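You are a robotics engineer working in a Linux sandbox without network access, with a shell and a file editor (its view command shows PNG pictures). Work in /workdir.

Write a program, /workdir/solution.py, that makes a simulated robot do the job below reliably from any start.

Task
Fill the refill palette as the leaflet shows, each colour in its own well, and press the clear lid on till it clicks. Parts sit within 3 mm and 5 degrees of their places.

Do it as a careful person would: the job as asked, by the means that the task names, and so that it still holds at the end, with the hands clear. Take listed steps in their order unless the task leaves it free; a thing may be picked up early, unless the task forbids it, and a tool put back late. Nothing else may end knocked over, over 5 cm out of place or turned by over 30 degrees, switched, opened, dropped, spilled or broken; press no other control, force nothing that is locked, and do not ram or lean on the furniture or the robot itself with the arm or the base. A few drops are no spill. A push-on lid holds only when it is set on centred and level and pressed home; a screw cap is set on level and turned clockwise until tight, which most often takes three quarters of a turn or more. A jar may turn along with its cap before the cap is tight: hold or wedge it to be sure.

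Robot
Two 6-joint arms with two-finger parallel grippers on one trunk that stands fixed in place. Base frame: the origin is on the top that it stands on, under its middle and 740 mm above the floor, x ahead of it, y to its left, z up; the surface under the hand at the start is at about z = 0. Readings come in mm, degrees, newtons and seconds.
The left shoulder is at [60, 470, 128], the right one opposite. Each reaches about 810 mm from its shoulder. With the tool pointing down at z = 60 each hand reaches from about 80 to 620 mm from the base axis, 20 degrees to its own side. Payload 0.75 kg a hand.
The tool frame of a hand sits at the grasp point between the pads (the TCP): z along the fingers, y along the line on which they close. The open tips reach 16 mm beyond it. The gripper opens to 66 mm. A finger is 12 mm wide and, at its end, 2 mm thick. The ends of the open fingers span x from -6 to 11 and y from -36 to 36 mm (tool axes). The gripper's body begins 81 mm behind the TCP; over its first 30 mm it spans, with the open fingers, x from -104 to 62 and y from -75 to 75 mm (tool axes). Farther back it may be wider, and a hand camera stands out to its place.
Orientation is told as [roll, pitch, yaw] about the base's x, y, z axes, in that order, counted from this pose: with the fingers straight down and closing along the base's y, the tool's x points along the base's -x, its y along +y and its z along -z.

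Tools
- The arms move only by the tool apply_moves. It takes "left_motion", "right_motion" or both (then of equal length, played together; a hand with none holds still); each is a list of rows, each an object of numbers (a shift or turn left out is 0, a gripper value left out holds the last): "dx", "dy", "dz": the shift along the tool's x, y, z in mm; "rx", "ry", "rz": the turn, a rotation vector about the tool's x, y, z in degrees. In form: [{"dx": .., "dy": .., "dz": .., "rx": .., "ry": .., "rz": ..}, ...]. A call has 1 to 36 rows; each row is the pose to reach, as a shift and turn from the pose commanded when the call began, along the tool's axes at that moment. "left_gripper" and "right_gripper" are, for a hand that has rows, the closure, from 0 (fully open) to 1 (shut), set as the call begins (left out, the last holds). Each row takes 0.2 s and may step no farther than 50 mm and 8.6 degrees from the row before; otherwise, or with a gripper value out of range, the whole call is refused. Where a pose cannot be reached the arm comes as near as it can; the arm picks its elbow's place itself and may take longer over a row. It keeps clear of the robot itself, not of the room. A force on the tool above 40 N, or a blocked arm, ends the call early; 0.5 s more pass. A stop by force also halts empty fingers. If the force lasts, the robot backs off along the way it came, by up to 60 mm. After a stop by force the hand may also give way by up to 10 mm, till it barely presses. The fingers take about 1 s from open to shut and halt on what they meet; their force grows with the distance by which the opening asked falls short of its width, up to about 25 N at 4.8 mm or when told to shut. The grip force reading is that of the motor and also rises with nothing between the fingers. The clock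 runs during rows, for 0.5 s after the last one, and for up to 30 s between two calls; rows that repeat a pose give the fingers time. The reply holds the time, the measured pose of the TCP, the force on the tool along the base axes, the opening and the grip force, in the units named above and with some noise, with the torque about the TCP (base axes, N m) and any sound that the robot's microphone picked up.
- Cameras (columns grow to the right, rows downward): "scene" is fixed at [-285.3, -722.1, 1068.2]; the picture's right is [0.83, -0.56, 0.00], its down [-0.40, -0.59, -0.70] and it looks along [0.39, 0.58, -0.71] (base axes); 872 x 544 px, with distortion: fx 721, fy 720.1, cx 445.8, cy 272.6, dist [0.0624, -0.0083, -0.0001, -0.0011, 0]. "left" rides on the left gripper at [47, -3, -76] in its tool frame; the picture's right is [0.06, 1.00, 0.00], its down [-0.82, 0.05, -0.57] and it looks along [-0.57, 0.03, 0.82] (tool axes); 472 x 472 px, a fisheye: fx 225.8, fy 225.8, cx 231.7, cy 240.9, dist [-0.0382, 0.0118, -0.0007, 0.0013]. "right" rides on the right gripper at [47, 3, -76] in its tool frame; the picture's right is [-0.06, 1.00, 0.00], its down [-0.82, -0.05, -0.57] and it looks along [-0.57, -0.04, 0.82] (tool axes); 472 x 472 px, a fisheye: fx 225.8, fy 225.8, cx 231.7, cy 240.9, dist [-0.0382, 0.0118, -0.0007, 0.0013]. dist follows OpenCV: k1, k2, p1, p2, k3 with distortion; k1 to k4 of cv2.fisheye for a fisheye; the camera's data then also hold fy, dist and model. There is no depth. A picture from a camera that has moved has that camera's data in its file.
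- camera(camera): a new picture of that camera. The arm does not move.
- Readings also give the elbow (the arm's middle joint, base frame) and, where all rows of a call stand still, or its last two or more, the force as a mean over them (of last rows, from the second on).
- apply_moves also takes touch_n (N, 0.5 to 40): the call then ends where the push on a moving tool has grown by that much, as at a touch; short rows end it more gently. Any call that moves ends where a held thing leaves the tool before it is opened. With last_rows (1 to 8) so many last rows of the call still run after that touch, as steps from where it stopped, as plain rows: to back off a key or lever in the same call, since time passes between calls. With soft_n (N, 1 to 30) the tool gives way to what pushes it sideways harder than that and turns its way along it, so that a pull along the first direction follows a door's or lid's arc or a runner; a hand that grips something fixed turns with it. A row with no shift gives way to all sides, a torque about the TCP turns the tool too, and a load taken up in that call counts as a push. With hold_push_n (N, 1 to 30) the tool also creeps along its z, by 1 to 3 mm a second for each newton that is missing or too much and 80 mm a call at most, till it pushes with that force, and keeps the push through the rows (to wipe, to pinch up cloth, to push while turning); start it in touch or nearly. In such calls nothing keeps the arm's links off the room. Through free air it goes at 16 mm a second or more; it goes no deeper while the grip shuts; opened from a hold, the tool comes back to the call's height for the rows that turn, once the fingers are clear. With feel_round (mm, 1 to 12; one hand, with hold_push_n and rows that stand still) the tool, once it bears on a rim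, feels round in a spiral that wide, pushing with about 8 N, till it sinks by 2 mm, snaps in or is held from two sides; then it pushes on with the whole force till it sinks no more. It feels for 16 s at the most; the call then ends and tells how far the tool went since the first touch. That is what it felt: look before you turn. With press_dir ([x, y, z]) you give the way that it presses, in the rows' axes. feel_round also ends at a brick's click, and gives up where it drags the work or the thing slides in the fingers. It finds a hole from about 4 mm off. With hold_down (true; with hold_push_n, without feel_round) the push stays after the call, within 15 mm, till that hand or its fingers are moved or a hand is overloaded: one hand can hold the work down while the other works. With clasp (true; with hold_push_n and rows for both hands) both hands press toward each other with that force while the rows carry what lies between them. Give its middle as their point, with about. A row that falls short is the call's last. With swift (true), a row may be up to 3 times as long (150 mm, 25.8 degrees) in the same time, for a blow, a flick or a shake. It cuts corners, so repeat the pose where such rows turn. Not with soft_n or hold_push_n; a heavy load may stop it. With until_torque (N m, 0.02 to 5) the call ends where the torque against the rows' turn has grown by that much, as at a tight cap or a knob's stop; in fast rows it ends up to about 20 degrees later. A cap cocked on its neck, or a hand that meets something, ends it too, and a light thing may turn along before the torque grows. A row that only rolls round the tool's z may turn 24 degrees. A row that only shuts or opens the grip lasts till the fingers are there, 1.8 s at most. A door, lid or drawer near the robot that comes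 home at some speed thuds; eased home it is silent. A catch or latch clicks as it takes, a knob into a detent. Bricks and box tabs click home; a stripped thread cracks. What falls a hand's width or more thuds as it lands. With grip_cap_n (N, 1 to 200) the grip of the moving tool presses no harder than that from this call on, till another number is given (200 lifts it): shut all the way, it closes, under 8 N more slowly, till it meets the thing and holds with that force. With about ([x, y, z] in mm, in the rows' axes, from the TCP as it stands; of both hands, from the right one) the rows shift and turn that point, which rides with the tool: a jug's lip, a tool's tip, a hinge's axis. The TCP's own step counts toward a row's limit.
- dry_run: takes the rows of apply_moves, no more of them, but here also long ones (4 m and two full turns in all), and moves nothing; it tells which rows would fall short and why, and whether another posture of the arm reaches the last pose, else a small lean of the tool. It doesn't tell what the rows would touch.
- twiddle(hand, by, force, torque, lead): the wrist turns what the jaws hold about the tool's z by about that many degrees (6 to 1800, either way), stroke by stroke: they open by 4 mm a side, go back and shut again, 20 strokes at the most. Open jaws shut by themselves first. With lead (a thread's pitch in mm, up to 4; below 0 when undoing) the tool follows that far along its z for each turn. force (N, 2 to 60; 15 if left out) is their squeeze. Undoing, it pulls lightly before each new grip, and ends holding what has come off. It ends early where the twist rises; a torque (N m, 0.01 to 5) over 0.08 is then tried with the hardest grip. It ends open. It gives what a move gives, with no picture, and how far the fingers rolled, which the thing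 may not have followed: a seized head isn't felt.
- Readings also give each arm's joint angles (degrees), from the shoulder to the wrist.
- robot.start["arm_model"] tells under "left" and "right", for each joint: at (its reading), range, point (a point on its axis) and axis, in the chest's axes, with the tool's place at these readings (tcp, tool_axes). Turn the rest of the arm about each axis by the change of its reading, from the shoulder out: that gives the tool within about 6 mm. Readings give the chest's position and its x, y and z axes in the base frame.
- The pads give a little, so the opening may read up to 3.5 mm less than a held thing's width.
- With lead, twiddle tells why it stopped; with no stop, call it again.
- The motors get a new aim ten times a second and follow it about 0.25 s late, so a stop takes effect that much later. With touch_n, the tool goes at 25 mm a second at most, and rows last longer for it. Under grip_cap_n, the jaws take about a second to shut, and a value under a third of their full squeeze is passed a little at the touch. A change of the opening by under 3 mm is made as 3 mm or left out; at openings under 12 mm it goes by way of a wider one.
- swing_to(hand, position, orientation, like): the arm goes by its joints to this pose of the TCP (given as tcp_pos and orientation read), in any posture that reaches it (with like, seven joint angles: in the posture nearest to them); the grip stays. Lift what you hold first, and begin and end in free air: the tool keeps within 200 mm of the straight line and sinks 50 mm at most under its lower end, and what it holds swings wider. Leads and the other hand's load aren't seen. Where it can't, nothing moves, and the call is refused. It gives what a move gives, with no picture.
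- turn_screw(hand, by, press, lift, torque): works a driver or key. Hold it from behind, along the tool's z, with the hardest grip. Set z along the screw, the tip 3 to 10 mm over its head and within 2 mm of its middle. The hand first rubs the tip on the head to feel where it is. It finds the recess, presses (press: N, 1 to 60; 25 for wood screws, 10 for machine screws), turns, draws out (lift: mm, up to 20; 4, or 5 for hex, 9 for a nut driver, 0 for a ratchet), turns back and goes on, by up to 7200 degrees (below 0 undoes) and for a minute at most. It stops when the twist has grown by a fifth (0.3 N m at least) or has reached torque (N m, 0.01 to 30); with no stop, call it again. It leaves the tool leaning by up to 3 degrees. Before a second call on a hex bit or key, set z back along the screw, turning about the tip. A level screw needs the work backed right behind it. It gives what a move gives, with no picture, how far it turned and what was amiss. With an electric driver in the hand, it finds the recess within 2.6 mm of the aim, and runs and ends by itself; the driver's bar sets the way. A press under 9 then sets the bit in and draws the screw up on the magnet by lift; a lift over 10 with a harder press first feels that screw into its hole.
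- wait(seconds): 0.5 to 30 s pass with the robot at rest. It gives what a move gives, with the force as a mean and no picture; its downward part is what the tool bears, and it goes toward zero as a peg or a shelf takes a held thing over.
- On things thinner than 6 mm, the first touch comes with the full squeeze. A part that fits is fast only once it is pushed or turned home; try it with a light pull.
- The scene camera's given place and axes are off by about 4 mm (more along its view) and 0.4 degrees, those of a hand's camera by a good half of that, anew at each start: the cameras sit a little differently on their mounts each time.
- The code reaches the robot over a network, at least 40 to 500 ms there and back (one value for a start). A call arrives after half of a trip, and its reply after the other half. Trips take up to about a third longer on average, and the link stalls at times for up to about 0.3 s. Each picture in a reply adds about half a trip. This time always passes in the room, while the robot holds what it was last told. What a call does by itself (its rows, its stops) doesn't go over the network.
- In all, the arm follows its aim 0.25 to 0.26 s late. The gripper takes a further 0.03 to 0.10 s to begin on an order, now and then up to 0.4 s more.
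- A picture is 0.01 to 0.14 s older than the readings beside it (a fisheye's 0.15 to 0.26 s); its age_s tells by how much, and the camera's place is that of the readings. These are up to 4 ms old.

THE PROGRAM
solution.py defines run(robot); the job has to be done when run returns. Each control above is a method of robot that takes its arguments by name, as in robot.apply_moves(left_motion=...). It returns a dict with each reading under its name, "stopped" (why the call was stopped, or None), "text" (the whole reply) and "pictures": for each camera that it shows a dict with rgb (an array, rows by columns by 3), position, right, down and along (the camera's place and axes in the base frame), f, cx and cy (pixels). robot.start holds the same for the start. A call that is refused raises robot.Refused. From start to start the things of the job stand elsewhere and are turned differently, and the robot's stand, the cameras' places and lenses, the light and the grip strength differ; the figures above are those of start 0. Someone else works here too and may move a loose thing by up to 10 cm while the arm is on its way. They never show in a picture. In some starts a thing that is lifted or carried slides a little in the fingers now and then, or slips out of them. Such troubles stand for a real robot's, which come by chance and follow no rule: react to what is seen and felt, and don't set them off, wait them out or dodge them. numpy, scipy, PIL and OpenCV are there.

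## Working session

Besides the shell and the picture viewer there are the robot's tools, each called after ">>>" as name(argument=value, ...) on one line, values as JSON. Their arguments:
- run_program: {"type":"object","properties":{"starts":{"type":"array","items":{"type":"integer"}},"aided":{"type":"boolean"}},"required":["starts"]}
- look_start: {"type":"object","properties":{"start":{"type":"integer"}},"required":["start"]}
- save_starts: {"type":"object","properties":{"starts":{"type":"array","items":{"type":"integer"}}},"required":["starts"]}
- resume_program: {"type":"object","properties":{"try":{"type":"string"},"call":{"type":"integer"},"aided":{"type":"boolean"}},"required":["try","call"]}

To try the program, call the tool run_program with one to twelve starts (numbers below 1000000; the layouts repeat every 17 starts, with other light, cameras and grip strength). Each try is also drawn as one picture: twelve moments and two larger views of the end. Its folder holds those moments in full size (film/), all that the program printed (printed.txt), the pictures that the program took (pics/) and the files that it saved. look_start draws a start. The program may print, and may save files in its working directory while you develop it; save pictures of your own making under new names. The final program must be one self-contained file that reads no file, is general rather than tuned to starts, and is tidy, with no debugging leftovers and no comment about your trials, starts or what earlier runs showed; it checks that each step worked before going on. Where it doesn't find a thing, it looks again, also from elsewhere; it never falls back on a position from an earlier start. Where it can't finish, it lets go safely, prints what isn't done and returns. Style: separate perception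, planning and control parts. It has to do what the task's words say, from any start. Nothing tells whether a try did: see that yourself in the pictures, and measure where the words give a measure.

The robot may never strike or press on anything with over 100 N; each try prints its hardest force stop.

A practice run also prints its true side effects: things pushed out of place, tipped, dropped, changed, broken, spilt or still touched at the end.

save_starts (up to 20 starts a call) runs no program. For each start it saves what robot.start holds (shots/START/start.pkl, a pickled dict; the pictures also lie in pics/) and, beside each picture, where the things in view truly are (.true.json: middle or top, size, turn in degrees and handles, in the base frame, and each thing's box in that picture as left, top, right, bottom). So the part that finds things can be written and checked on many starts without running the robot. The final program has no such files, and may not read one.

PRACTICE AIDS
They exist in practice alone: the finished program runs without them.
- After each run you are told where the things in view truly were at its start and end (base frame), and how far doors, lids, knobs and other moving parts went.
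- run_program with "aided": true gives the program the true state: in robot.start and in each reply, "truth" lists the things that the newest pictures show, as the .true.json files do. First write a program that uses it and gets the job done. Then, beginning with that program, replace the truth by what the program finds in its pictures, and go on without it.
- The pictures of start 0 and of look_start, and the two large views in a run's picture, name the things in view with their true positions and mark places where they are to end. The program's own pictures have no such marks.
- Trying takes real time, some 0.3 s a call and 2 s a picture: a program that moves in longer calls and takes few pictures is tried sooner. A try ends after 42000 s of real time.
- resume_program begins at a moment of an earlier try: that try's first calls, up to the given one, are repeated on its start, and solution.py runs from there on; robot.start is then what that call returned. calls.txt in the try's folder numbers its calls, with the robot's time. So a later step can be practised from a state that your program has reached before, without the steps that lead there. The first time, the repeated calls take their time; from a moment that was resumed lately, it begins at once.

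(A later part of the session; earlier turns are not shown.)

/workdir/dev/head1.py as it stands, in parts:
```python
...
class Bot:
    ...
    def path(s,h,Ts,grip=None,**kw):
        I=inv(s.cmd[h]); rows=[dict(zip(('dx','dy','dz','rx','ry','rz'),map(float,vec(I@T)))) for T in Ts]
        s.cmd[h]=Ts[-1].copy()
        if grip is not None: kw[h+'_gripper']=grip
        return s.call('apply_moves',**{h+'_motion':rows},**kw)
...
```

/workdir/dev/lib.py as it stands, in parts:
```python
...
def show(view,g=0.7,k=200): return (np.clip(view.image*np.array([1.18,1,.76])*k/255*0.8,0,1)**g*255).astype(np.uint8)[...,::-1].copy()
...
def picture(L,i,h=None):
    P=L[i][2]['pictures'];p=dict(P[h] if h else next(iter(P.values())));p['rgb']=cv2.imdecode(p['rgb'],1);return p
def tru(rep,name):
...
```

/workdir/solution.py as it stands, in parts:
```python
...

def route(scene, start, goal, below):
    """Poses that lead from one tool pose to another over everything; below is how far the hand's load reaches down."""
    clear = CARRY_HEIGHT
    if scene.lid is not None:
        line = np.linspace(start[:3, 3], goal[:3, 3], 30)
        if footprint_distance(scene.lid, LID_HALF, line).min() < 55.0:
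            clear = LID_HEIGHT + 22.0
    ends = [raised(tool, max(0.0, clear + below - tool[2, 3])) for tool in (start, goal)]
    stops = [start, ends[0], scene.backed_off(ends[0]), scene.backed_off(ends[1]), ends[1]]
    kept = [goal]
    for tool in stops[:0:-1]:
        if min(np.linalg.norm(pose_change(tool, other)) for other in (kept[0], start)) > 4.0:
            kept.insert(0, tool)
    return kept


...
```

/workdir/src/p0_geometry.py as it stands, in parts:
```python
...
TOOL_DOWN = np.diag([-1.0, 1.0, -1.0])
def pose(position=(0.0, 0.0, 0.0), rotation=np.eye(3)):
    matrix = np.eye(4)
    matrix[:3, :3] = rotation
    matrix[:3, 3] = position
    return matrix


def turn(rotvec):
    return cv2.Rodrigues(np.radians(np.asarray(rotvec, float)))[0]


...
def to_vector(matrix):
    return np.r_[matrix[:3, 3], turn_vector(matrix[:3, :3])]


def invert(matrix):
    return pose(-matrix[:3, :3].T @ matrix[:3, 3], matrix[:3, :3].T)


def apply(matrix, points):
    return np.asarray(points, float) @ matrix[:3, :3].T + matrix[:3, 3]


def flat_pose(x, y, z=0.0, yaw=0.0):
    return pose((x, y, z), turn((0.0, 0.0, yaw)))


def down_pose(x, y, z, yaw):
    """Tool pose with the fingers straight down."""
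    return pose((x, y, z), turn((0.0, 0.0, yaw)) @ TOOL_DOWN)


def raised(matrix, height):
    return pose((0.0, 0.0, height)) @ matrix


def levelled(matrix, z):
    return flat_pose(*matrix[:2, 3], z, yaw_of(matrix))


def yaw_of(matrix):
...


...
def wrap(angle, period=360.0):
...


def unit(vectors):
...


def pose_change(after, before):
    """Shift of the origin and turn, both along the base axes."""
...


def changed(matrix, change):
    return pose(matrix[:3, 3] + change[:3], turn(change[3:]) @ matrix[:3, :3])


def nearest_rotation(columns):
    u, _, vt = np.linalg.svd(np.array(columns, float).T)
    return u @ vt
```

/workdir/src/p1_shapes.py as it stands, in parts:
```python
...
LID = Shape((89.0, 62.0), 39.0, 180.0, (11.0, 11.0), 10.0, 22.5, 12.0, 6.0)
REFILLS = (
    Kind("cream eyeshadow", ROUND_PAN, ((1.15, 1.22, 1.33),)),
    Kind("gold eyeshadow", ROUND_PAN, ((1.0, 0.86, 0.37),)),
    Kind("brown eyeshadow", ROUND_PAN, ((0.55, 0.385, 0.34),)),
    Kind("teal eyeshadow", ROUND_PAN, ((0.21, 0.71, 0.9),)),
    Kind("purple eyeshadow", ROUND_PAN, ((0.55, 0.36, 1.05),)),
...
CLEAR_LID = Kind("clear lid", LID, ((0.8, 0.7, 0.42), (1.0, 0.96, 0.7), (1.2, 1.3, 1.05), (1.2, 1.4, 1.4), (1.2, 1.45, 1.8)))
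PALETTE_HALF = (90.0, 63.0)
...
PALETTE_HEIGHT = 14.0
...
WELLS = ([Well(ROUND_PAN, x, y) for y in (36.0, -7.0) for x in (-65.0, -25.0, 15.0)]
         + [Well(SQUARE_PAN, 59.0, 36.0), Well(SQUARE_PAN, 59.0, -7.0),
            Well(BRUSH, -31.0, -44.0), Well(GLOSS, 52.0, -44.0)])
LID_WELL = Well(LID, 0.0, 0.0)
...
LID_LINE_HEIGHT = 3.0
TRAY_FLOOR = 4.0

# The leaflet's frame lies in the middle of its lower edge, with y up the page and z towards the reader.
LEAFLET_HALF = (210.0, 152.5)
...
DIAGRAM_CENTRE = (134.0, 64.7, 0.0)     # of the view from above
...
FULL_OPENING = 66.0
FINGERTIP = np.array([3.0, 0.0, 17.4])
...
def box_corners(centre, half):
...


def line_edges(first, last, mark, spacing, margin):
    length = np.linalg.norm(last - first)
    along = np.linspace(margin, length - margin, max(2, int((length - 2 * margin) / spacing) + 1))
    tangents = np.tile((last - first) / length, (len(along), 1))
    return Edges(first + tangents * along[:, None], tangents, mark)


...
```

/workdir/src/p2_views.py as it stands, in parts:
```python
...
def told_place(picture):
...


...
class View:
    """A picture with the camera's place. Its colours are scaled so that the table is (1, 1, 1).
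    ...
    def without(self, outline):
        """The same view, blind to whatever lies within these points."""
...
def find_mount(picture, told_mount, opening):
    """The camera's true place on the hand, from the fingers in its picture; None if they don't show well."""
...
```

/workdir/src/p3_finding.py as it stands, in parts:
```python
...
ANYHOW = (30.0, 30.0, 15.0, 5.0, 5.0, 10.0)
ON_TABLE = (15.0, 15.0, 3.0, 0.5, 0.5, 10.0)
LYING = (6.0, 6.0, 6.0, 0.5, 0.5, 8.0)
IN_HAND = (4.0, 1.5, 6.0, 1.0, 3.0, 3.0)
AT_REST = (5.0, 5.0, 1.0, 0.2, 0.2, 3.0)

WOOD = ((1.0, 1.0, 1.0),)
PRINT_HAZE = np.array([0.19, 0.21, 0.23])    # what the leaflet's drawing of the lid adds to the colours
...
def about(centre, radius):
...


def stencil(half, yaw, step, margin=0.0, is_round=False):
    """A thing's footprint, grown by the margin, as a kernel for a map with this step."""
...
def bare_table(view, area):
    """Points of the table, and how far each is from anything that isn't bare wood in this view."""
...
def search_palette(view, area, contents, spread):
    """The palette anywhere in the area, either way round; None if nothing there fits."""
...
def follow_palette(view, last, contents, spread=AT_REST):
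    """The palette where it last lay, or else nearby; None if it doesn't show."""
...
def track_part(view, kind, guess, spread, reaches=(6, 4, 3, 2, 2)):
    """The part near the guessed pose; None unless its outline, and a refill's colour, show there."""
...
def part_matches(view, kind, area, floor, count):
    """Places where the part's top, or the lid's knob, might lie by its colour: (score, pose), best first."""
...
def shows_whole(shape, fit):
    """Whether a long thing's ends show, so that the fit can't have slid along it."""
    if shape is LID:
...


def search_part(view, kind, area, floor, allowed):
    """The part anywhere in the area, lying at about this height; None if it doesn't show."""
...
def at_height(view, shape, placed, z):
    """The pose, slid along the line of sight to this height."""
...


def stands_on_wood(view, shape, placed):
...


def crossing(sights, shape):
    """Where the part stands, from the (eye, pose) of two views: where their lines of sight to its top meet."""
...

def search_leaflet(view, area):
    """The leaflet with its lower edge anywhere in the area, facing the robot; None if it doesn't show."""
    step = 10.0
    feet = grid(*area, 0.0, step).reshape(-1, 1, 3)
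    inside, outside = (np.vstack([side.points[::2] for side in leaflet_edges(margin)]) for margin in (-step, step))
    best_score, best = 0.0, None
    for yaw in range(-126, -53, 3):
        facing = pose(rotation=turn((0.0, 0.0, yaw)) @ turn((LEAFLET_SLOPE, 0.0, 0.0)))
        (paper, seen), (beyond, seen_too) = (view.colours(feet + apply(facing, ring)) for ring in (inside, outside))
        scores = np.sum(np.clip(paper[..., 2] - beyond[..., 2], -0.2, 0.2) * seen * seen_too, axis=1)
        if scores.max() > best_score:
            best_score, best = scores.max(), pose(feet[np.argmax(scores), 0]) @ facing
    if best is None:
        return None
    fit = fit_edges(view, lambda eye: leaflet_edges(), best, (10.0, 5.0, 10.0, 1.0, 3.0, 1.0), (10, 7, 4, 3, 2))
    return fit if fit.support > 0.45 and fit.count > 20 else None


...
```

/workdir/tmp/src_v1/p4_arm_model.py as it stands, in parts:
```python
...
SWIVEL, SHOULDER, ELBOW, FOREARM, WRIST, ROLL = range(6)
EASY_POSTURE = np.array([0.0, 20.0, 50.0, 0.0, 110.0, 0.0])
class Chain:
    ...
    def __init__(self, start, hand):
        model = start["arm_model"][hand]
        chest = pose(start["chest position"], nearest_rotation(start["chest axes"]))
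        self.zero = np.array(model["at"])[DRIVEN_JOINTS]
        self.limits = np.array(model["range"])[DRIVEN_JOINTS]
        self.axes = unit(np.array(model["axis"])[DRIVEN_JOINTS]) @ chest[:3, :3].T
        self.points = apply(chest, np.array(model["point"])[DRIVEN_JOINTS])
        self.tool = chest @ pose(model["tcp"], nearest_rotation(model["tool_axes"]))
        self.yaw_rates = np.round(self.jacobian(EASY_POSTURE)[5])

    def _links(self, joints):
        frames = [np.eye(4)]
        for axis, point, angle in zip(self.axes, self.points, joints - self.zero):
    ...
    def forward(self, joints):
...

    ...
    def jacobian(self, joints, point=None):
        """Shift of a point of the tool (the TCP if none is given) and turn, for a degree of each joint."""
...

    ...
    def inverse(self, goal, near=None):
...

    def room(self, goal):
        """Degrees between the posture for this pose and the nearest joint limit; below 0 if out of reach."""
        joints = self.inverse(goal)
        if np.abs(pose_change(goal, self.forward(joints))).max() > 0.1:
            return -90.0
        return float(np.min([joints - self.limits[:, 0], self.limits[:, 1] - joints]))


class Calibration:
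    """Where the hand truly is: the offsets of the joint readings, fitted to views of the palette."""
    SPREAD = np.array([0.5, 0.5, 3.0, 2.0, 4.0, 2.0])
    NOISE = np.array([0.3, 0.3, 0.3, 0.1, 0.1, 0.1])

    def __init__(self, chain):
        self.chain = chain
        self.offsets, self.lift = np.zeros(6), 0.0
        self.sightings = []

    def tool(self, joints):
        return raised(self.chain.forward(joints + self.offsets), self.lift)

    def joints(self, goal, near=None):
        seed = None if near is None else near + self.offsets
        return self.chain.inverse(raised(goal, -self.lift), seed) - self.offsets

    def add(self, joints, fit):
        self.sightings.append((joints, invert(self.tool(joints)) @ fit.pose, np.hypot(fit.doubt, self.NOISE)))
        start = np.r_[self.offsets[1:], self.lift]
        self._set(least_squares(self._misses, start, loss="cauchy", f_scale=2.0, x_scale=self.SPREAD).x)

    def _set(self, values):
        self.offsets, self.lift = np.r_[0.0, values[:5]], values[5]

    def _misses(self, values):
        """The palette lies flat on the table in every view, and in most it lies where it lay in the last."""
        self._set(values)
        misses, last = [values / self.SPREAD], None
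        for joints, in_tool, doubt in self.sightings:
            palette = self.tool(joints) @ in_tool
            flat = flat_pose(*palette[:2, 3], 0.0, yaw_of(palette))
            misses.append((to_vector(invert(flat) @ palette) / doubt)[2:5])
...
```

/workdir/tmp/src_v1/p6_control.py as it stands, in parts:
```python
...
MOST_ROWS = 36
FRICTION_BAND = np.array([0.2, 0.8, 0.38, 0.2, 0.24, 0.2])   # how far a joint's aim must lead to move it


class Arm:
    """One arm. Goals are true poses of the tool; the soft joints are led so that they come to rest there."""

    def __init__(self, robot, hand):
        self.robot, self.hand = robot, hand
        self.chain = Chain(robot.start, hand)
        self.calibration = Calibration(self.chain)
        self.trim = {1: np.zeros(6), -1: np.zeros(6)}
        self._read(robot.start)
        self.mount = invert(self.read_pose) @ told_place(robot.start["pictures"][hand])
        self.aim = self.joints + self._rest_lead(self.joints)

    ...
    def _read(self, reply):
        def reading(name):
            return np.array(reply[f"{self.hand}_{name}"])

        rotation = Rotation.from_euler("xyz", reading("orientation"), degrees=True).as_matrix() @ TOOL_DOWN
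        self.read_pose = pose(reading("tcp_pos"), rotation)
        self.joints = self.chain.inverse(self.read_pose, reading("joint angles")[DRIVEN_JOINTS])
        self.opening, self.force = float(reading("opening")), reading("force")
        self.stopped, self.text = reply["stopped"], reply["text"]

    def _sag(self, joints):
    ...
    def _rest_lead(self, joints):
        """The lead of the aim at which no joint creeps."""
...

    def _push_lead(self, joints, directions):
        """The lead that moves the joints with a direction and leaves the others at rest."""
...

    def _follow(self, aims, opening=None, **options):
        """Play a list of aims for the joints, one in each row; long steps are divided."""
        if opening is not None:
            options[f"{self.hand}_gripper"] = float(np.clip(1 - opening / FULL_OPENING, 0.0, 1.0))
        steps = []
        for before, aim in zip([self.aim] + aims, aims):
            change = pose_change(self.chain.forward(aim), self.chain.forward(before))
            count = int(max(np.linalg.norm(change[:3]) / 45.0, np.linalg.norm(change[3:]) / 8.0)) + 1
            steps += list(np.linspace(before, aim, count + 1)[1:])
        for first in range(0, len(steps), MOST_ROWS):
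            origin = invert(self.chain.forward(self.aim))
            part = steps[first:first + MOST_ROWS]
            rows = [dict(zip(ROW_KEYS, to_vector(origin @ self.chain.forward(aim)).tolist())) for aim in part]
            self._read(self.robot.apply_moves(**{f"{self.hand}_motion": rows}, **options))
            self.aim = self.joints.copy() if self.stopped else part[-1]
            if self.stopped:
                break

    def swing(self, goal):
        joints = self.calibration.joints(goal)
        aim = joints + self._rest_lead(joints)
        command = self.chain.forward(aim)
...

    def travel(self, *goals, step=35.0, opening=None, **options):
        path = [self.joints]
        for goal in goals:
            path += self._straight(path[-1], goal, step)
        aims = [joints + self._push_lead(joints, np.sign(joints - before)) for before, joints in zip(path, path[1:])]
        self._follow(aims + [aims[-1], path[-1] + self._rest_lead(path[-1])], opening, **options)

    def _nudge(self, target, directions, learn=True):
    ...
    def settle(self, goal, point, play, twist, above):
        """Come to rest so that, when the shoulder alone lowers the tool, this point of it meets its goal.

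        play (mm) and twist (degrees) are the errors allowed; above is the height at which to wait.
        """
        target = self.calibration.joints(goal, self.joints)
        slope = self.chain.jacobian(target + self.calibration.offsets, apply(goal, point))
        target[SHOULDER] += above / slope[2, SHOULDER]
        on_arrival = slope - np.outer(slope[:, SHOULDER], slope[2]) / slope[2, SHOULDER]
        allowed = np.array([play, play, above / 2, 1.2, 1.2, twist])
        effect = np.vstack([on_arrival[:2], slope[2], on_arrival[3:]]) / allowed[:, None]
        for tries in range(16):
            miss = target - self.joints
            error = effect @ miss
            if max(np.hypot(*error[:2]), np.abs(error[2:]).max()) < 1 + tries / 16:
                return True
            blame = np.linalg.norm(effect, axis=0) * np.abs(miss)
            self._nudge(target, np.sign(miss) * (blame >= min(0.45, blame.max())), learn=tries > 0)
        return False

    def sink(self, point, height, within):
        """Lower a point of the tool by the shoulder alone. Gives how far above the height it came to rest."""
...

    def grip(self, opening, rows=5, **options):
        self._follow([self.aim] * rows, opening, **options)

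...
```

```bash
cd /workdir && python3 - <<'P'
s=open('src/p4_arm_model.py').read()
s=s.replace('''        self.yaw_rates = np.round(self.jacobian(EASY_POSTURE)[5])
''','''        self.yaw_rates = np.round(self.jacobian(EASY_POSTURE)[5])
        self.length = np.linalg.norm(np.diff(self.points[[SHOULDER, ELBOW, WRIST]], axis=0), axis=1).sum()
        self.wrist = apply(invert(self.tool), self.points[WRIST])
''')
a=s.index('    def room(self, goal):')
s=s[:a]+'''    def room(self, goal):
        """How far this pose is from a joint's limit (degrees) or the arm's full stretch (mm); below 0 if beyond."""
        slack = self.length - np.linalg.norm(apply(goal, self.wrist) - self.points[SHOULDER])
        if slack < 0:
            return slack
        joints = self.inverse(goal)
        if np.abs(pose_change(goal, self.forward(joints))).max() > 0.1:
            return -1.0
        return min(slack, np.min([joints - self.limits[:, 0], self.limits[:, 1] - joints]))


class Calibration:
    """Where the hand truly is: the offsets of the joint readings, fitted to views of the palette."""
    SPREAD = np.array([3.0, 0.5, 0.5, 3.0, 2.0, 4.0, 2.0])      # of the six offsets and the lift
    NOISE = np.array([0.3, 0.3, 0.3, 0.1, 0.1, 0.1])
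    ANCHOR_DOUBT = np.array([8.0, 8.0, 1.5])

    def __init__(self, chain):
        self.chain = chain
        self.offsets, self.lift = np.zeros(6), 0.0
        self.sightings = []

    def tool(self, joints):
        return raised(self.chain.forward(joints + self.offsets), self.lift)

    def joints(self, goal, near=None):
        seed = None if near is None else near + self.offsets
        return self.chain.inverse(raised(goal, -self.lift), seed) - self.offsets

    def add(self, joints, fit, anchor):
        """Take in a view of the palette, which the other cameras put at the anchor. Gives the palette's pose."""
        in_tool = invert(self.tool(joints)) @ fit.pose
        self.sightings.append((joints, in_tool, np.hypot(fit.doubt, self.NOISE)))
        start = np.r_[self.offsets, self.lift]
        best = least_squares(self._misses, start, args=(anchor,), loss="cauchy", f_scale=2.0, x_scale=self.SPREAD).x
        self.offsets, self.lift = best[:6], best[6]
        return levelled(self.tool(joints) @ in_tool, 0.0)

    def _misses(self, values, anchor):
        """The palette lies flat on the table in every view, and in most it lies where it lay in the last."""
        misses, last = [values / self.SPREAD], anchor
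        for index, (joints, in_tool, doubt) in enumerate(self.sightings):
            palette = raised(self.chain.forward(joints + values[:6]), values[6]) @ in_tool
            flat = levelled(palette, 0.0)
            misses.append((to_vector(invert(flat) @ palette) / doubt)[2:5])
            misses.append(to_vector(invert(last) @ flat)[[0, 1, 5]] / (doubt[[0, 1, 5]] if index else self.ANCHOR_DOUBT))
            last = flat
        return np.concatenate(misses)
'''
open('src/p4_arm_model.py','w').write(s)

s=open('src/p6_control.py').read()
s=s.replace('''FRICTION_BAND = np.array([0.2, 0.8, 0.38, 0.2, 0.24, 0.2])   # how far a joint's aim must lead to move it

''','''FRICTION_BAND = np.array([0.2, 0.8, 0.38, 0.2, 0.24, 0.2])   # how far a joint's aim must lead to move it
STIFFNESS = np.array([80.0, 500.0, 425.0, 19.0, 70.0, 19.5])  # N m a radian


class Setback(Exception):
    """A step didn't work, and may be tried again."""

''')
s=s.replace('''        self.trim = {1: np.zeros(6), -1: np.zeros(6)}
''','''        self.trim = {1: np.zeros(6), -1: np.zeros(6)}
        self.tables, self.sounds = [], []
''')
s=s.replace('''        self.opening, self.force = float(reading("opening")), reading("force")
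        self.stopped, self.text = reply["stopped"], reply["text"]
''','''        self.opening = float(reading("opening"))
        self.sounds.append(str(reply.get("heard")))
''')
s=s.replace('''            self._read(self.robot.apply_moves(**{f"{self.hand}_motion": rows}, **options))
            self.aim = self.joints.copy() if self.stopped else part[-1]
            if self.stopped:
                break

    def swing(self, goal):
        joints = self.calibration.joints(goal)
        aim''','''            reply = self.robot.apply_moves(**{f"{self.hand}_motion": rows}, **options)
            self._read(reply)
            self.aim = self.joints if reply["stopped"] else part[-1]
            if reply["stopped"]:
                raise Setback(f"the {self.hand} arm stopped: {reply['stopped']}")

    def take_up(self):
        """Rise a little by an absolute command, so that the aim is known again."""
        joints = self.calibration.joints(raised(self.tool, 6.0), self.joints)
        aim''')
s=s.replace('''    def _follow(self, aims, opening=None, **options):
        """Play a list of aims for the joints, one in each row; long steps are divided."""
        if opening is not None:
            options[f"{self.hand}_gripper"] = float(np.clip(1 - opening / FULL_OPENING, 0.0, 1.0))
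''','''    def _follow(self, aims, opening=None):
        """Play a list of aims for the joints, one in each row; long steps are divided."""
        options = {} if opening is None else {f"{self.hand}_gripper": 1 - opening / FULL_OPENING}
''')
s=s.replace('''    def travel(self, *goals, step=35.0, opening=None, **options):
        path''','''    def travel(self, *goals, step=35.0, opening=None):
        path''')
s=s.replace('''self._rest_lead(path[-1])], opening, **options)
''','''self._rest_lead(path[-1])], opening)
        if not is_near(self.tool, goals[-1], 20.0, 8.0):
            raise Setback(f"the {self.hand} arm fell short")
''')
s=s.replace('''                return True
            blame''','''                return
            blame''').replace('''        return False
''','''        raise Setback(f"the {self.hand} arm doesn't come to rest where it should")
''')
a=s.index('    def grip(')
s=s[:a]+'''    def press(self, forces):
        """Push straight down with each force in turn, till one after a click. Gives whether there was a click."""
        start, first_sound = self.joints, len(self.sounds)
        lead = np.degrees(-np.degrees(self.chain.jacobian(start)[2]) / 1000 / STIFFNESS)

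        def clicked():
            return any("snap" in sound or "click" in sound for sound in self.sounds[first_sound:])

        try:
            for force in forces:
                last = clicked()
                self._follow([start + self._push_lead(start, np.sign(lead) * (force * np.abs(lead) > 0.05))
                              + force * lead] * 3)
                if last:
                    break
        except Setback:
            self.take_up()
        self._follow([self.joints + self._rest_lead(self.joints)] * 2)
        return clicked()

    def grip(self, opening):
        self._follow([self.aim] * (3 if opening else 6), opening)

    def find_camera(self):
        mount = find_mount(self._picture(), self.mount, self.opening)
        self.mount = self.mount if mount is None else mount
        return mount is not None

    def _picture(self):
        return self.robot.camera(camera=self.hand)["pictures"][self.hand]

    def look(self):
        return View(self._picture(), self.tool @ self.mount, self.tables, self.mount, self.opening)
'''
open('src/p6_control.py','w').write(s)

s=open('src/p0_geometry.py').read()
a=s.index('def changed(');b=s.index('def nearest_rotation')
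s=s[:a]+'''def is_near(first, second, distance, angle):
    """Whether two poses agree, but for their height."""
    change = pose_change(first, second)
    return np.hypot(*change[:2]) < distance and np.linalg.norm(change[3:]) < angle


'''+s[b:]
open('src/p0_geometry.py','w').write(s)
P
cat > src/p5_planning.py <<'P'
# ======================================================================================
# Planning: what lies where, and how the hand gets at it
# ======================================================================================

APPROACH_GAP = 5.0         # between each open finger and the part
RELEASE_GAP = 3.0
CAMERA_OFFSET = 47.0       # from the fingers to the hand's camera, along the tool's x
LOOK_HEIGHT = 45.0         # of the fingertips over their place on the part
CARRY_HEIGHT = 38.0        # of whatever hangs lowest
LEAST_ROOM = 7.0
HAND_MIDDLE, HAND_HALF = (-21.0, 0.0, -81.0), (83.0, 75.0)
LEAFLET_GAP = 12.0
TRUNK_GAP = 20.0           # between the hand's outline and the trunk's axis
TURNING_RADIUS = 175.0     # from the trunk's axis, beyond which the hand can turn any way


@dataclass(eq=False)
class Part:
    kind: Kind
    well: Well = None
    pose: np.ndarray = None     # where it was last seen
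    seat: np.ndarray = None     # in the palette's frame, once it sits in its well
    blocked: tuple = ()         # yaws of the tool at which the fingers didn't get down beside it


@dataclass
class Load:
    """A part in the fingers."""
    part: Part
    held: np.ndarray            # in the tool's frame
    origin: np.ndarray          # where it was taken from


class Scene:
    """Where the things were last seen."""

    def __init__(self):
        self.refills = [Part(kind) for kind in REFILLS]
        self.lid = Part(CLEAR_LID, LID_WELL)
        self.palette = self.leaflet = None

    def contents(self, but=None):
        """The palette's empty wells, and the shapes and poses of what sits in the others."""
        seated = [part for part in self.refills if part.seat is not None]
        taken = [part.well for part in seated] + [but]
        return [well for well in WELLS if well not in taken], [(part.kind.shape, part.seat) for part in seated]

    def on_palette(self, placed):
        return self.palette is not None and footprint_distance(self.palette, PALETTE_HALF, placed[:3, 3]) < 0

    def on_lid(self, placed):
        return self.lid.pose is not None and footprint_distance(self.lid.pose, LID.half, placed[:3, 3]) < 0

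    def at_knob(self, placed):
        return self.lid.pose is not None and footprint_distance(self.lid.pose, LID.face, placed[:3, 3]) < 12.0

    def behind_leaflet(self, placed):
        if self.leaflet is None:
            return False
        across, _, ahead = apply(invert(self.leaflet), placed[:3, 3])
        return ahead < 0 and abs(across) < LEAFLET_HALF[0] + 40.0

    def in_the_open(self, placed):
        return not (self.on_palette(placed) or self.on_lid(placed) or self.behind_leaflet(placed))

    def obstacles(self, but):
        """What stands on the table: (pose, half sizes, whether it is round, height of its top)."""
        found = [] if self.palette is None else [(self.palette, PALETTE_HALF, False, PALETTE_HEIGHT)]
        for part in self.refills + [self.lid]:
            placed, shape = part.pose if part.seat is None else self.palette @ part.seat, part.kind.shape
            if part is not but and placed is not None:
                found.append((placed, shape.half, not shape.period, placed[2, 3] + shape.height))
        return found

    def leaflet_gap(self, tool):
        """How far the hand's body stays in front of the leaflet."""
        if self.leaflet is None:
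            return np.inf
        return apply(invert(self.leaflet) @ tool, box_corners(HAND_MIDDLE, HAND_HALF))[:, 2].min()

    def in_free_air(self, tool):
        """The pose, drawn back from the trunk and the leaflet till the hand can turn any way."""
        outward = tool[:3, 3] * (1, 1, 0)
        tool = pose(unit(outward) * max(0.0, TURNING_RADIUS - np.linalg.norm(outward))) @ tool
        gap = min(self.leaflet_gap(tool @ flat_pose(0.0, 0.0, 0.0, yaw)) for yaw in range(0, 360, 15))
        if gap > LEAFLET_GAP:
            return tool
        away = self.leaflet[:3, 2] * (1, 1, 0)
        return pose(away / (away @ away) * (LEAFLET_GAP - gap)) @ tool


def footprint_distance(placed, half, points, is_round=False):
    """How far the nearest of the points lies outside a thing's footprint; below 0 if inside."""
    local = apply(invert(levelled(placed, 0.0)), np.atleast_2d(points))[:, :2]
    if is_round:
        return np.linalg.norm(local, axis=1).min() - half[0]
    outside = np.abs(local) - half
    return np.min(np.linalg.norm(np.maximum(outside, 0.0), axis=1) + np.minimum(outside.max(axis=1), 0.0))


def finger_gap(tool, opening, obstacles):
    feet = apply(tool, [[x, side * (opening / 2 + y), FINGERTIP[2]]
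                        for x in (-6.0, 2.5, 11.0) for y in (0.0, 5.0) for side in (-1, 1)])
    return min((footprint_distance(placed, half, feet, is_round)
                for placed, half, is_round, top in obstacles if top > feet[:, 2].mean() + 1.0), default=np.inf)


def trunk_gap(tool):
    return footprint_distance(tool @ pose(HAND_MIDDLE), HAND_HALF, (0.0, 0.0, 0.0))


def well_pose(well):
    """Of a part that sits in the well, in the palette's frame."""
    return pose((well.x, well.y, PALETTE_HEIGHT - well.shape.seat_depth))


def turns_alike(shape):
    return [flat_pose(0.0, 0.0, 0.0, yaw) for yaw in np.arange(0.0, 360.0, shape.period or 20.0)]


def holds(shape):
    """Poses of the part in the tool's frame, the best first. The lid's round knob also lets the hand lean."""
    ways = [(yaw, pitch) for pitch in (0, 15, -15, 30, -30) for yaw in (90, 0)] if shape is LID else [(0, 0)]
    between_pads = pose(FINGERTIP - (0.0, 0.0, shape.grip_depth / 2))
    to_underside = pose((0.0, 0.0, shape.grip_depth / 2 - shape.height))
    return [between_pads @ pose(rotation=turn((0, pitch, 0)) @ TOOL_DOWN @ turn((0, 0, yaw))) @ to_underside
            for yaw, pitch in ways]


def look_pose(grasp):
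    """From here the camera looks straight down on what the fingers will grasp."""
    upright = down_pose(*grasp[:3, 3], yaw_of(grasp))
    return raised(upright @ pose((-CAMERA_OFFSET, 0.0, 0.0)), LOOK_HEIGHT)


def merit(arm, scene, part, tools, finger_room):
    """How well the arm can take up these poses, the first with its fingers beside the part; None if it can't."""
    from_trunk = min(trunk_gap(tool) for tool in tools)
    if from_trunk < TRUNK_GAP or min(scene.leaflet_gap(tool) for tool in tools) < LEAFLET_GAP:
        return None
    room = min(arm.chain.room(tool) for tool in tools)
    if room < LEAST_ROOM:
        return None
    gap = finger_gap(tools[0], part.kind.shape.grip_width + 2 * finger_room, scene.obstacles(part))
    turning = abs(wrap(yaw_of(tools[0]) - yaw_of(arm.tool)))
    return min(room, 25.0) / 10 + min(from_trunk, 60.0) / 10 + min(gap, 5.0) - turning / 120


def best_of(options):
    """The best of some (merit, option), leaving out those with no merit; None if none is left."""
    return max((each for each in options if each[0] is not None), key=lambda each: each[0], default=(None, None))[1]


def plan_grasp(arm, scene, part, placed, held):
    """The part's pose, turned to the look-alike that is best for taking it in this hold; None if out of reach."""
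    options = []
    for turned in turns_alike(part.kind.shape):
        tool = placed @ turned @ invert(held)
        score = merit(arm, scene, part, [tool, raised(tool, CARRY_HEIGHT), look_pose(tool)], APPROACH_GAP)
        if score is not None:
            score -= 8.0 * sum(abs(wrap(yaw_of(tool) - yaw, 180.0)) < 35.0 for yaw in part.blocked)
        options.append((score, placed @ turned))
    return best_of(options)


def plan_placing(arm, scene, part, held):
    """The part's pose in the palette's frame, turned so that the hand has room and its camera overlooks the palette."""
    options = []
    for turned in turns_alike(part.kind.shape):
        seat = well_pose(part.well) @ turned
        tool = scene.palette @ seat @ invert(held)
        score = merit(arm, scene, part, [tool, raised(tool, CARRY_HEIGHT)], RELEASE_GAP)
        if score is not None:
            score += 2.5 * tool[:3, 0] @ scene.palette[:3, :3] @ unit(seat[:3, 3] * (-1, -1, 0))
        options.append((score, seat))
    return best_of(options)


def plan_taking(arms, scene, part):
    """An arm, a hold and the part's pose for it: if possible such that the part can be put in place with them."""
    second_best = None
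    for held in holds(part.kind.shape):
        for arm in arms:
            placed = plan_grasp(arm, scene, part, part.pose, held)
            if placed is not None and plan_placing(arm, scene, part, held) is not None:
                return arm, held, placed
            if placed is not None and second_best is None:
                second_best = arm, held, placed
    return second_best


def plan_handover(giver, taker, scene, load, table):
    """A pose for the load on the bare table, in reach of both arms; None if there is none."""
    (points, bare), shape = table, load.part.kind.shape
    step = points[0, 1, 0] - points[0, 0, 0]
    options = []
    for yaw in np.arange(0.0, 360.0, 30.0):
        footprint = np.uint8(stencil(shape.half, yaw, step, 0.0, not shape.period) > 0.5)
        around = cv2.erode(bare, footprint, borderValue=0.0)[::5, ::5]
        for (x, y, _), margin in zip(points[::5, ::5][around > 14.0], around[around > 14.0]):
            options.append((min(margin, 30.0) + min(np.hypot(x, y), TURNING_RADIUS) / 4 - abs(y) / 10, x, y, yaw))
    for _, x, y, yaw in sorted(options, reverse=True)[:150]:
        spot = flat_pose(x, y, 0.0, yaw)
        tool = spot @ invert(load.held)
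        if (merit(giver, scene, load.part, [tool, raised(tool, CARRY_HEIGHT)], RELEASE_GAP) is not None
                and plan_grasp(taker, scene, load.part, spot, holds(shape)[0]) is not None):
            return spot
    return None


def within_reach(arm, tool):
    """The pose, drawn towards the arm's shoulder as far as it takes."""
    inward = unit((arm.chain.points[SHOULDER] - tool[:3, 3]) * (1, 1, 0))
    for _ in range(20):
        if arm.chain.room(tool) >= LEAST_ROOM:
            break
        tool = pose(10.0 * inward) @ tool
    return tool


def parked(arm):
    return down_pose(*(arm.chain.points[SHOULDER, :2] + (270.0, 0.0)), 225.0, 0.0)


def lookouts(arm):
    """Poses from which the arm's camera overlooks its half of the work area."""
    side = np.sign(arm.chain.points[SHOULDER, 1])
    return [within_reach(arm, down_pose(x, side * y, 125.0, side * yaw))
            for x, y, yaw in ((200, 170, 0), (320, 20, 0), (320, 220, 0), (210, 340, 0), (180, 0, 0), (260, 200, -90))]


def palette_views(arm, scene):
    """Poses that show the palette from several sides and distances."""
    bearing = arm.chain.bearing(scene.palette[:3, 3])
    views = []
    for yaw, height, back in ((0, 110, 0), (80, 75, 30), (-80, 90, 50), (-20, 70, 80)):
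        position = scene.palette[:3, 3] - turn((0.0, 0.0, bearing)) @ (back, 0.0, 0.0)
        tool = down_pose(*position[:2], height, bearing + yaw) @ pose((-35.0, 0.0, 0.0))
        views.append(within_reach(arm, scene.in_free_air(tool)))
    return views


def reading_views(arm, scene):
    """Poses that show the leaflet, close up if it is known where it stands."""
    side = np.sign(arm.chain.points[SHOULDER, 1])
    target = np.array([340.0, 0.0, 60.0]) if scene.leaflet is None else apply(scene.leaflet, DIAGRAM_CENTRE)
    rotations = [turn((0.0, 0.0, -side * yaw)) @ turn((0.0, -pitch, 0.0)) @ TOOL_DOWN for yaw, pitch in ((10, 35), (25, 25))]
    views = [pose(target - rotation[:, 2] * distance, rotation) for rotation, distance in zip(rotations, (110.0, 135.0))]
    return [tool for tool in views if arm.chain.room(tool) >= LEAST_ROOM and scene.leaflet_gap(tool) > LEAFLET_GAP]


def route(scene, start, goal, load):
    """Poses that lead the tool, with its load if it has one, over everything to the goal."""
    below, radius = FINGERTIP[2], 45.0
    if load is not None:
        below, radius = -apply(start[:3, :3] @ load.held[:3, 3] * np.eye(4)[2, :3], np.zeros(3))[2], 0
    return []
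P
python3 - <<'P'
s=open('/workdir/src/p5_planning.py').read()
a=s.index('def route(')
s=s[:a]+'''def route(scene, start, goal, load):
    """Poses that lead the tool, with its load if it has one, over everything to the goal."""
    lowest = FINGERTIP if load is None else load.held[:3, 3]
    radius = max(45.0, 0.0 if load is None else np.hypot(*load.part.kind.shape.half) + 10.0)

    def above(tool, height):
        return raised(tool, max(0.0, height - apply(tool, lowest)[2]))

    stops = [above(tool, CARRY_HEIGHT) for tool in (start, goal)]
    if not is_near(start, goal, 70.0, 25.0):
        stops[1:1] = [scene.in_free_air(tool) for tool in stops]
    line = np.vstack([np.linspace(first[:3, 3], last[:3, 3], 20) for first, last in zip(stops, stops[1:])])
    tops = [top for placed, half, _, top in scene.obstacles(None if load is None else load.part)
            if footprint_distance(placed, half, line) < radius]
    kept = [goal]
    for tool in reversed([above(tool, max(tops, default=0.0) + 12.0) for tool in stops]):
        if min(np.linalg.norm(pose_change(tool, other)) for other in (kept[0], start)) > 4.0:
            kept.insert(0, tool)
    return kept
'''
open('/workdir/src/p5_planning.py','w').write(s)
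P
cat > src/p7_job.py <<'P'
# ======================================================================================
# The job
# ======================================================================================

WORK_AREA = ((20.0, 440.0), (-400.0, 480.0))
LEAFLET_AREA = ((330.0, 560.0), (-150.0, 260.0))
SHARED_AREA = ((80.0, 400.0), (-130.0, 130.0))
ATTEMPTS = 7
HOVER_HEIGHT = 16.0        # of the fingertips over their place on the part
SIGHT_HEIGHT = 27.0        # of a carried part over its seat
NUDGES = ((0.0, 0.0), (0.0, 0.0), (1.2, 0.0), (-1.2, 0.0), (0.0, 1.0), (0.0, -1.0))
PRESS_FORCES = (5.0, 10.0, 15.0, 19.0, 23.0, 27.0, 31.0)


class Unfinished(Exception):
    """Something can't be done, however often it is tried."""


class Worker:
    """Both arms, one at work while the other is parked, and the search for the things."""

    def __init__(self, robot):
        self.robot = robot
        self.scene = Scene()
        self.arm, self.idle_arm = Arm(robot, "right"), Arm(robot, "left")
        self.load = None

    def move(self, goal, opening=None):
        step = 42.0 if self.load is None else 30.0
        self.arm.travel(*route(self.scene, self.arm.tool, goal, self.load), step=step, opening=opening)

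    def park(self):
        if not is_near(self.arm.tool, parked(self.arm), 30.0, 10.0):
            self.move(parked(self.arm))

    def use(self, arm):
        if arm is not self.arm:
            self.park()
            self.arm, self.idle_arm = arm, self.arm

    def overview(self):
        self.park()
        picture = self.robot.camera(camera="scene")["pictures"]["scene"]
        return View(picture, told_place(picture), [])

    def views_from(self, poses_for):
        """Pictures from these poses of the arm at work and then, unless it holds something, of the other."""
        for arm in (self.arm, self.idle_arm) if self.load is None else (self.arm,):
            for tool in poses_for(arm):
                self.use(arm)
                self.move(tool)
                yield arm.look()

    def survey(self):
        """Note roughly where everything lies."""
        scene, view = self.scene, self.overview()
        palette = search_palette(view, WORK_AREA, scene.contents(), ON_TABLE)
        scene.palette = None if palette is None else levelled(palette.pose, 0.0)
        self.study_leaflet(view)
        lid = search_part(view, CLEAR_LID, WORK_AREA, LID_REST, scene.in_the_open)
        scene.lid.pose = None if lid is None else levelled(at_height(view, LID, lid.pose, LID_REST), LID_REST)
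        for part in scene.refills:
            matches = part_matches(view, part.kind, WORK_AREA, TRAY_FLOOR / 2, 6)
            part.pose = next((guess for score, guess in matches if score > 0.3 and scene.in_the_open(guess)), None)

    def study_leaflet(self, view):
        """Give each refill its well, if the view shows which that is."""
        leaflet = search_leaflet(view, LEAFLET_AREA)
        if leaflet is not None:
            self.scene.leaflet = leaflet.pose
            wells = dict(zip(read_leaflet(view, leaflet.pose) or (), WELLS))
            for part in self.scene.refills:
                part.well = wells.get(part.kind)

    def wanted(self):
        """The refills that the leaflet shows, in the order of their wells."""
        return [part for well in WELLS for part in self.scene.refills if part.well is well]

    def read_leaflet(self):
        for _ in range(2):
            views = self.views_from(lambda arm: reading_views(arm, self.scene))
            while not self.wanted() and (view := next(views, None)) is not None:
                self.study_leaflet(view)
        if not self.wanted():
            raise Unfinished("the leaflet can't be read")

    def find_palette(self):
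        for view in self.views_from(lookouts):
            fit = search_palette(view, about(view.eye, 260.0), self.scene.contents(), ANYHOW)
            if fit is not None:
                self.scene.palette = levelled(fit.pose, 0.0)
                return
        raise Unfinished("the palette can't be found")

    def calibrate(self, arm):
        """Learn where this arm's camera and fingers truly are, by looking at the palette."""
        scene, camera_found = self.scene, False
        for _ in range(3):
            if scene.palette is None:
                self.find_palette()
            self.use(arm)
            anchor = scene.palette
            for tool in palette_views(arm, scene):
                self.move(tool, FULL_OPENING)
                camera_found = camera_found or arm.find_camera()
                fit = search_palette(arm.look(), about(scene.palette[:3, 3], 230.0), scene.contents(), ANYHOW)
                if fit is not None:
                    scene.palette = arm.calibration.add(arm.joints, fit, anchor)
            if len(arm.calibration.sightings) >= 3:
                return
            scene.palette = None
        raise Unfinished(f"the {arm.hand} hand's camera doesn't show the palette well")

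    def sight_palette(self, view, but=None):
        fit = follow_palette(view, self.scene.palette, self.scene.contents(but))
        if fit is not None:
            self.scene.palette = fit.pose
        return fit is not None

    def spot(self, view, part, area):
        """The part's pose in the area, in the open or else on top of something; None if it doesn't show."""
        scene = self.scene
        if part is scene.lid:
            fit = search_part(view, part.kind, area, LID_REST, lambda guess: not scene.behind_leaflet(guess))
            return None if fit is None else levelled(fit.pose, fit.pose[2, 3])
        for floor, allowed in ((TRAY_FLOOR, scene.in_the_open), (PALETTE_HEIGHT - 3.0, scene.on_palette),
                               (LID_REST + LID_DEPTH, lambda guess: scene.on_lid(guess) and not scene.at_knob(guess))):
            fit = search_part(view, part.kind, area, floor, allowed)
            if fit is not None:
                floor = 0.0 if stands_on_wood(view, part.kind.shape, fit.pose) else floor
                return levelled(at_height(view, part.kind.shape, fit.pose, floor), floor)
        return None

    def spot_neighbours(self, view, part):
        for other in self.scene.refills:
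            if other is not part and other.seat is None:
                fit = search_part(view, other.kind, about(part.pose[:3, 3], 85.0), TRAY_FLOOR, self.scene.in_the_open)
                if fit is not None:
                    other.pose = levelled(at_height(view, other.kind.shape, fit.pose, TRAY_FLOOR), TRAY_FLOOR)

    def hints(self, part):
        """Places where the part may lie: where it was last seen, then where a search from elsewhere finds it."""
        if part.pose is not None:
            yield part.pose
            self.move(within_reach(self.arm, self.scene.in_free_air(raised(self.arm.tool, 70.0))))
            view = self.arm.look()
            yield self.spot(view, part, about(view.eye, 220.0))
        for view in self.views_from(lookouts):
            yield self.spot(view, part, about(view.eye, 220.0))
        for score, guess in part_matches(self.overview(), part.kind, WORK_AREA, TRAY_FLOOR, 3):
            yield guess if score > 0.2 else None

    def locate(self, part):
        """Bring a hand's camera straight over the part. Gives the place from which it was seen."""
        for hint in self.hints(part):
            for _ in range(3):
                part.pose = hint
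                plan = None if hint is None else plan_taking((self.arm, self.idle_arm), self.scene, part)
                if plan is None:
                    break
                arm, held, placed = plan
                self.use(arm)
                self.move(look_pose(placed @ invert(held)), part.kind.shape.grip_width + 2 * APPROACH_GAP)
                view = arm.look()
                hint = self.spot(view, part, about(placed[:3, 3], 140.0))
                if hint is not None and is_near(hint, placed, 22.0, 360.0):
                    part.pose = hint
                    self.spot_neighbours(view, part)
                    return view.eye
        part.pose = None
        raise Unfinished(f"the {part.kind.name} can't be found within reach")


class Job(Worker):
    """Taking the parts and putting them in place."""

    def holding(self):
        return -4.0 < self.arm.opening - self.load.part.kind.shape.grip_width < 1.5

    def pick_up(self, part):
        first_eye, arm, shape = self.locate(part), self.arm, part.kind.shape
        plan = plan_taking((arm,), self.scene, part)
        if plan is None:
            raise Setback("it lies out of this arm's reach")
        _, held, placed = plan
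        self.move(raised(placed @ invert(held), HOVER_HEIGHT))
        view = arm.look()
        fit = track_part(view, part.kind, placed, LYING, (9, 6, 4, 2, 2))
        if fit is None:
            raise Setback("it no longer lies where it was seen")
        part.pose = resting_pose(view, shape, fit.pose, first_eye, placed)
        grasp = part.pose @ invert(held)
        arm.travel(raised(grasp, 4.0))
        arm.settle(grasp, FINGERTIP, 1.2, 2.0, 4.0)
        if arm.sink(FINGERTIP, apply(grasp, FINGERTIP)[2], 0.8) > 2.5:
            part.blocked += (yaw_of(grasp),)
            raise Setback("the fingers don't get down beside it")
        lying = invert(arm.tool) @ part.pose
        arm.grip(0.0)
        self.load = Load(part, pose((lying[0, 3], 0.0, lying[2, 3]), lying[:3, :3]), part.pose)
        if not self.holding() or not self.sight_load(arm.look(), precise=True):
            raise Setback("the fingers didn't close on it")
        arm.travel(raised(arm.tool, CARRY_HEIGHT))

    def sight_load(self, view, precise=False, height=None):
        """Measure how the part sits in the fingers. Its height is taken as known, but for the lid's."""
        load, kind = self.load, self.load.part.kind
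        expected = self.arm.tool @ load.held
        fit = track_part(view, kind, expected, IN_HAND)
        if fit is None or not shows_whole(kind.shape, fit, precise):
            fit = search_part(view, kind, about(expected[:3, 3], 45.0), expected[2, 3],
                              lambda guess: is_near(guess, expected, 25.0, 360.0))
        if fit is None:
            return False
        seen = nearest_alike(fit.pose, expected, kind.shape)
        if kind.shape is not LID:
            seen = at_height(view, kind.shape, seen, expected[2, 3] if height is None else height)
            load.held = invert(self.arm.tool) @ levelled_like(seen, expected)
        elif precise or np.any(np.abs(pose_change(seen, expected)) > LID_NOISE):
            load.held = invert(self.arm.tool) @ seen
        return True

    def sight_both(self, height=None):
        """Measure the carried part and the palette below it in one picture."""
        if not self.holding():
            raise Setback("it slipped out of the fingers")
        view, shape = self.arm.look(), self.load.part.kind.shape
        self.sight_load(view, height=height)
        if shape is not LID:
            view = view.without(apply(self.arm.tool @ self.load.held, outline(shape)))
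        if not self.sight_palette(view):
            self.find_palette()

    def line_up(self, nudge):
        """Come to rest with the part just over its well. Gives its pose when seated; None if out of reach."""
        arm, load, shape = self.arm, self.load, self.load.part.kind.shape
        twist = min(5.0, 22.0 / shape.half[0]) if shape.period else 5.0
        seat = settled_on = None
        for _ in range(9):
            target = None if seat is None else self.scene.palette @ seat @ pose((*nudge, 0.0))
            if target is None or not is_near(arm.tool @ load.held, target, 6.0, 6.0):
                seat, settled_on = plan_placing(arm, self.scene, load.part, load.held), None
                if seat is None:
                    return None
                self.move(raised(self.scene.palette @ seat @ invert(load.held), SIGHT_HEIGHT))
            elif settled_on is not None and is_near(target @ invert(load.held), settled_on, 0.6, 2 * twist):
                return target
            else:
                settled_on = target @ invert(load.held)
                if arm.tool[2, 3] > settled_on[2, 3] + shape.seat_depth + 9.0:
                    arm.travel(raised(settled_on, shape.seat_depth + 6.0))
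                arm.settle(raised(settled_on, shape.seat_depth - 1.0), load.held[:3, 3], 0.5, twist, 6.0)
                if shape is LID:
                    return target
            self.sight_both()
        raise Setback("it can't be lined up with its place")

    def lower_refill(self, target):
        """Whether the refill went into its well. If it stands on the rim, that tells how deep it hangs."""
        point, depth = self.load.held[:3, 3], self.load.part.kind.shape.seat_depth
        rim = target[2, 3] + depth
        if self.arm.sink(point, rim - 3.5, 1.3) < 1.8 and self.arm.sink(point, target[2, 3] - 1.0, 0.5) < depth - 0.7:
            return True
        self.sight_both(height=rim)
        return False

    def press_lid(self, target):
        """Whether the lid clicked on, or else holds so fast that the palette rises with it."""
        arm = self.arm
        arm.sink(self.load.held[:3, 3], target[2, 3] + 1.0, 1.0)
        if arm.press(PRESS_FORCES):
            return True
        arm.travel(raised(arm.tool, 9.0))
        fit = follow_palette(arm.look(), self.scene.palette, self.scene.contents(), LYING)
        if fit is None or fit.pose[2, 3] < self.scene.palette[2, 3] + 4.0:
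            return False
        arm.sink(self.load.held[:3, 3], target[2, 3], 0.8)
        return True

    def release(self):
        load, arm = self.load, self.arm
        load.part.pose = arm.tool @ load.held
        load.part.pose = levelled(load.part.pose, load.part.pose[2, 3])
        arm.grip(load.part.kind.shape.grip_width + 2 * RELEASE_GAP)
        self.load = None
        arm.travel(raised(arm.tool, HOVER_HEIGHT + 4.0))

    def set_down(self, spot):
        tool = spot @ invert(self.load.held)
        self.move(raised(tool, 9.0))
        self.arm.sink(self.load.held[:3, 3], spot[2, 3] - 1.0, 0.8)
        self.release()

    def hand_over(self):
        """Set the load down where the other arm can take it."""
        arm = self.arm
        for x in (190.0, 320.0):
            self.move(within_reach(arm, self.scene.in_free_air(down_pose(x, 0.0, 130.0, 0.0))))
            spot = plan_handover(arm, self.idle_arm, self.scene, self.load, bare_table(arm.look(), SHARED_AREA))
            if spot is not None:
                self.set_down(spot)
                return
        raise Setback("its place is out of reach and there is no room to hand it over")

    def check_seated(self, part):
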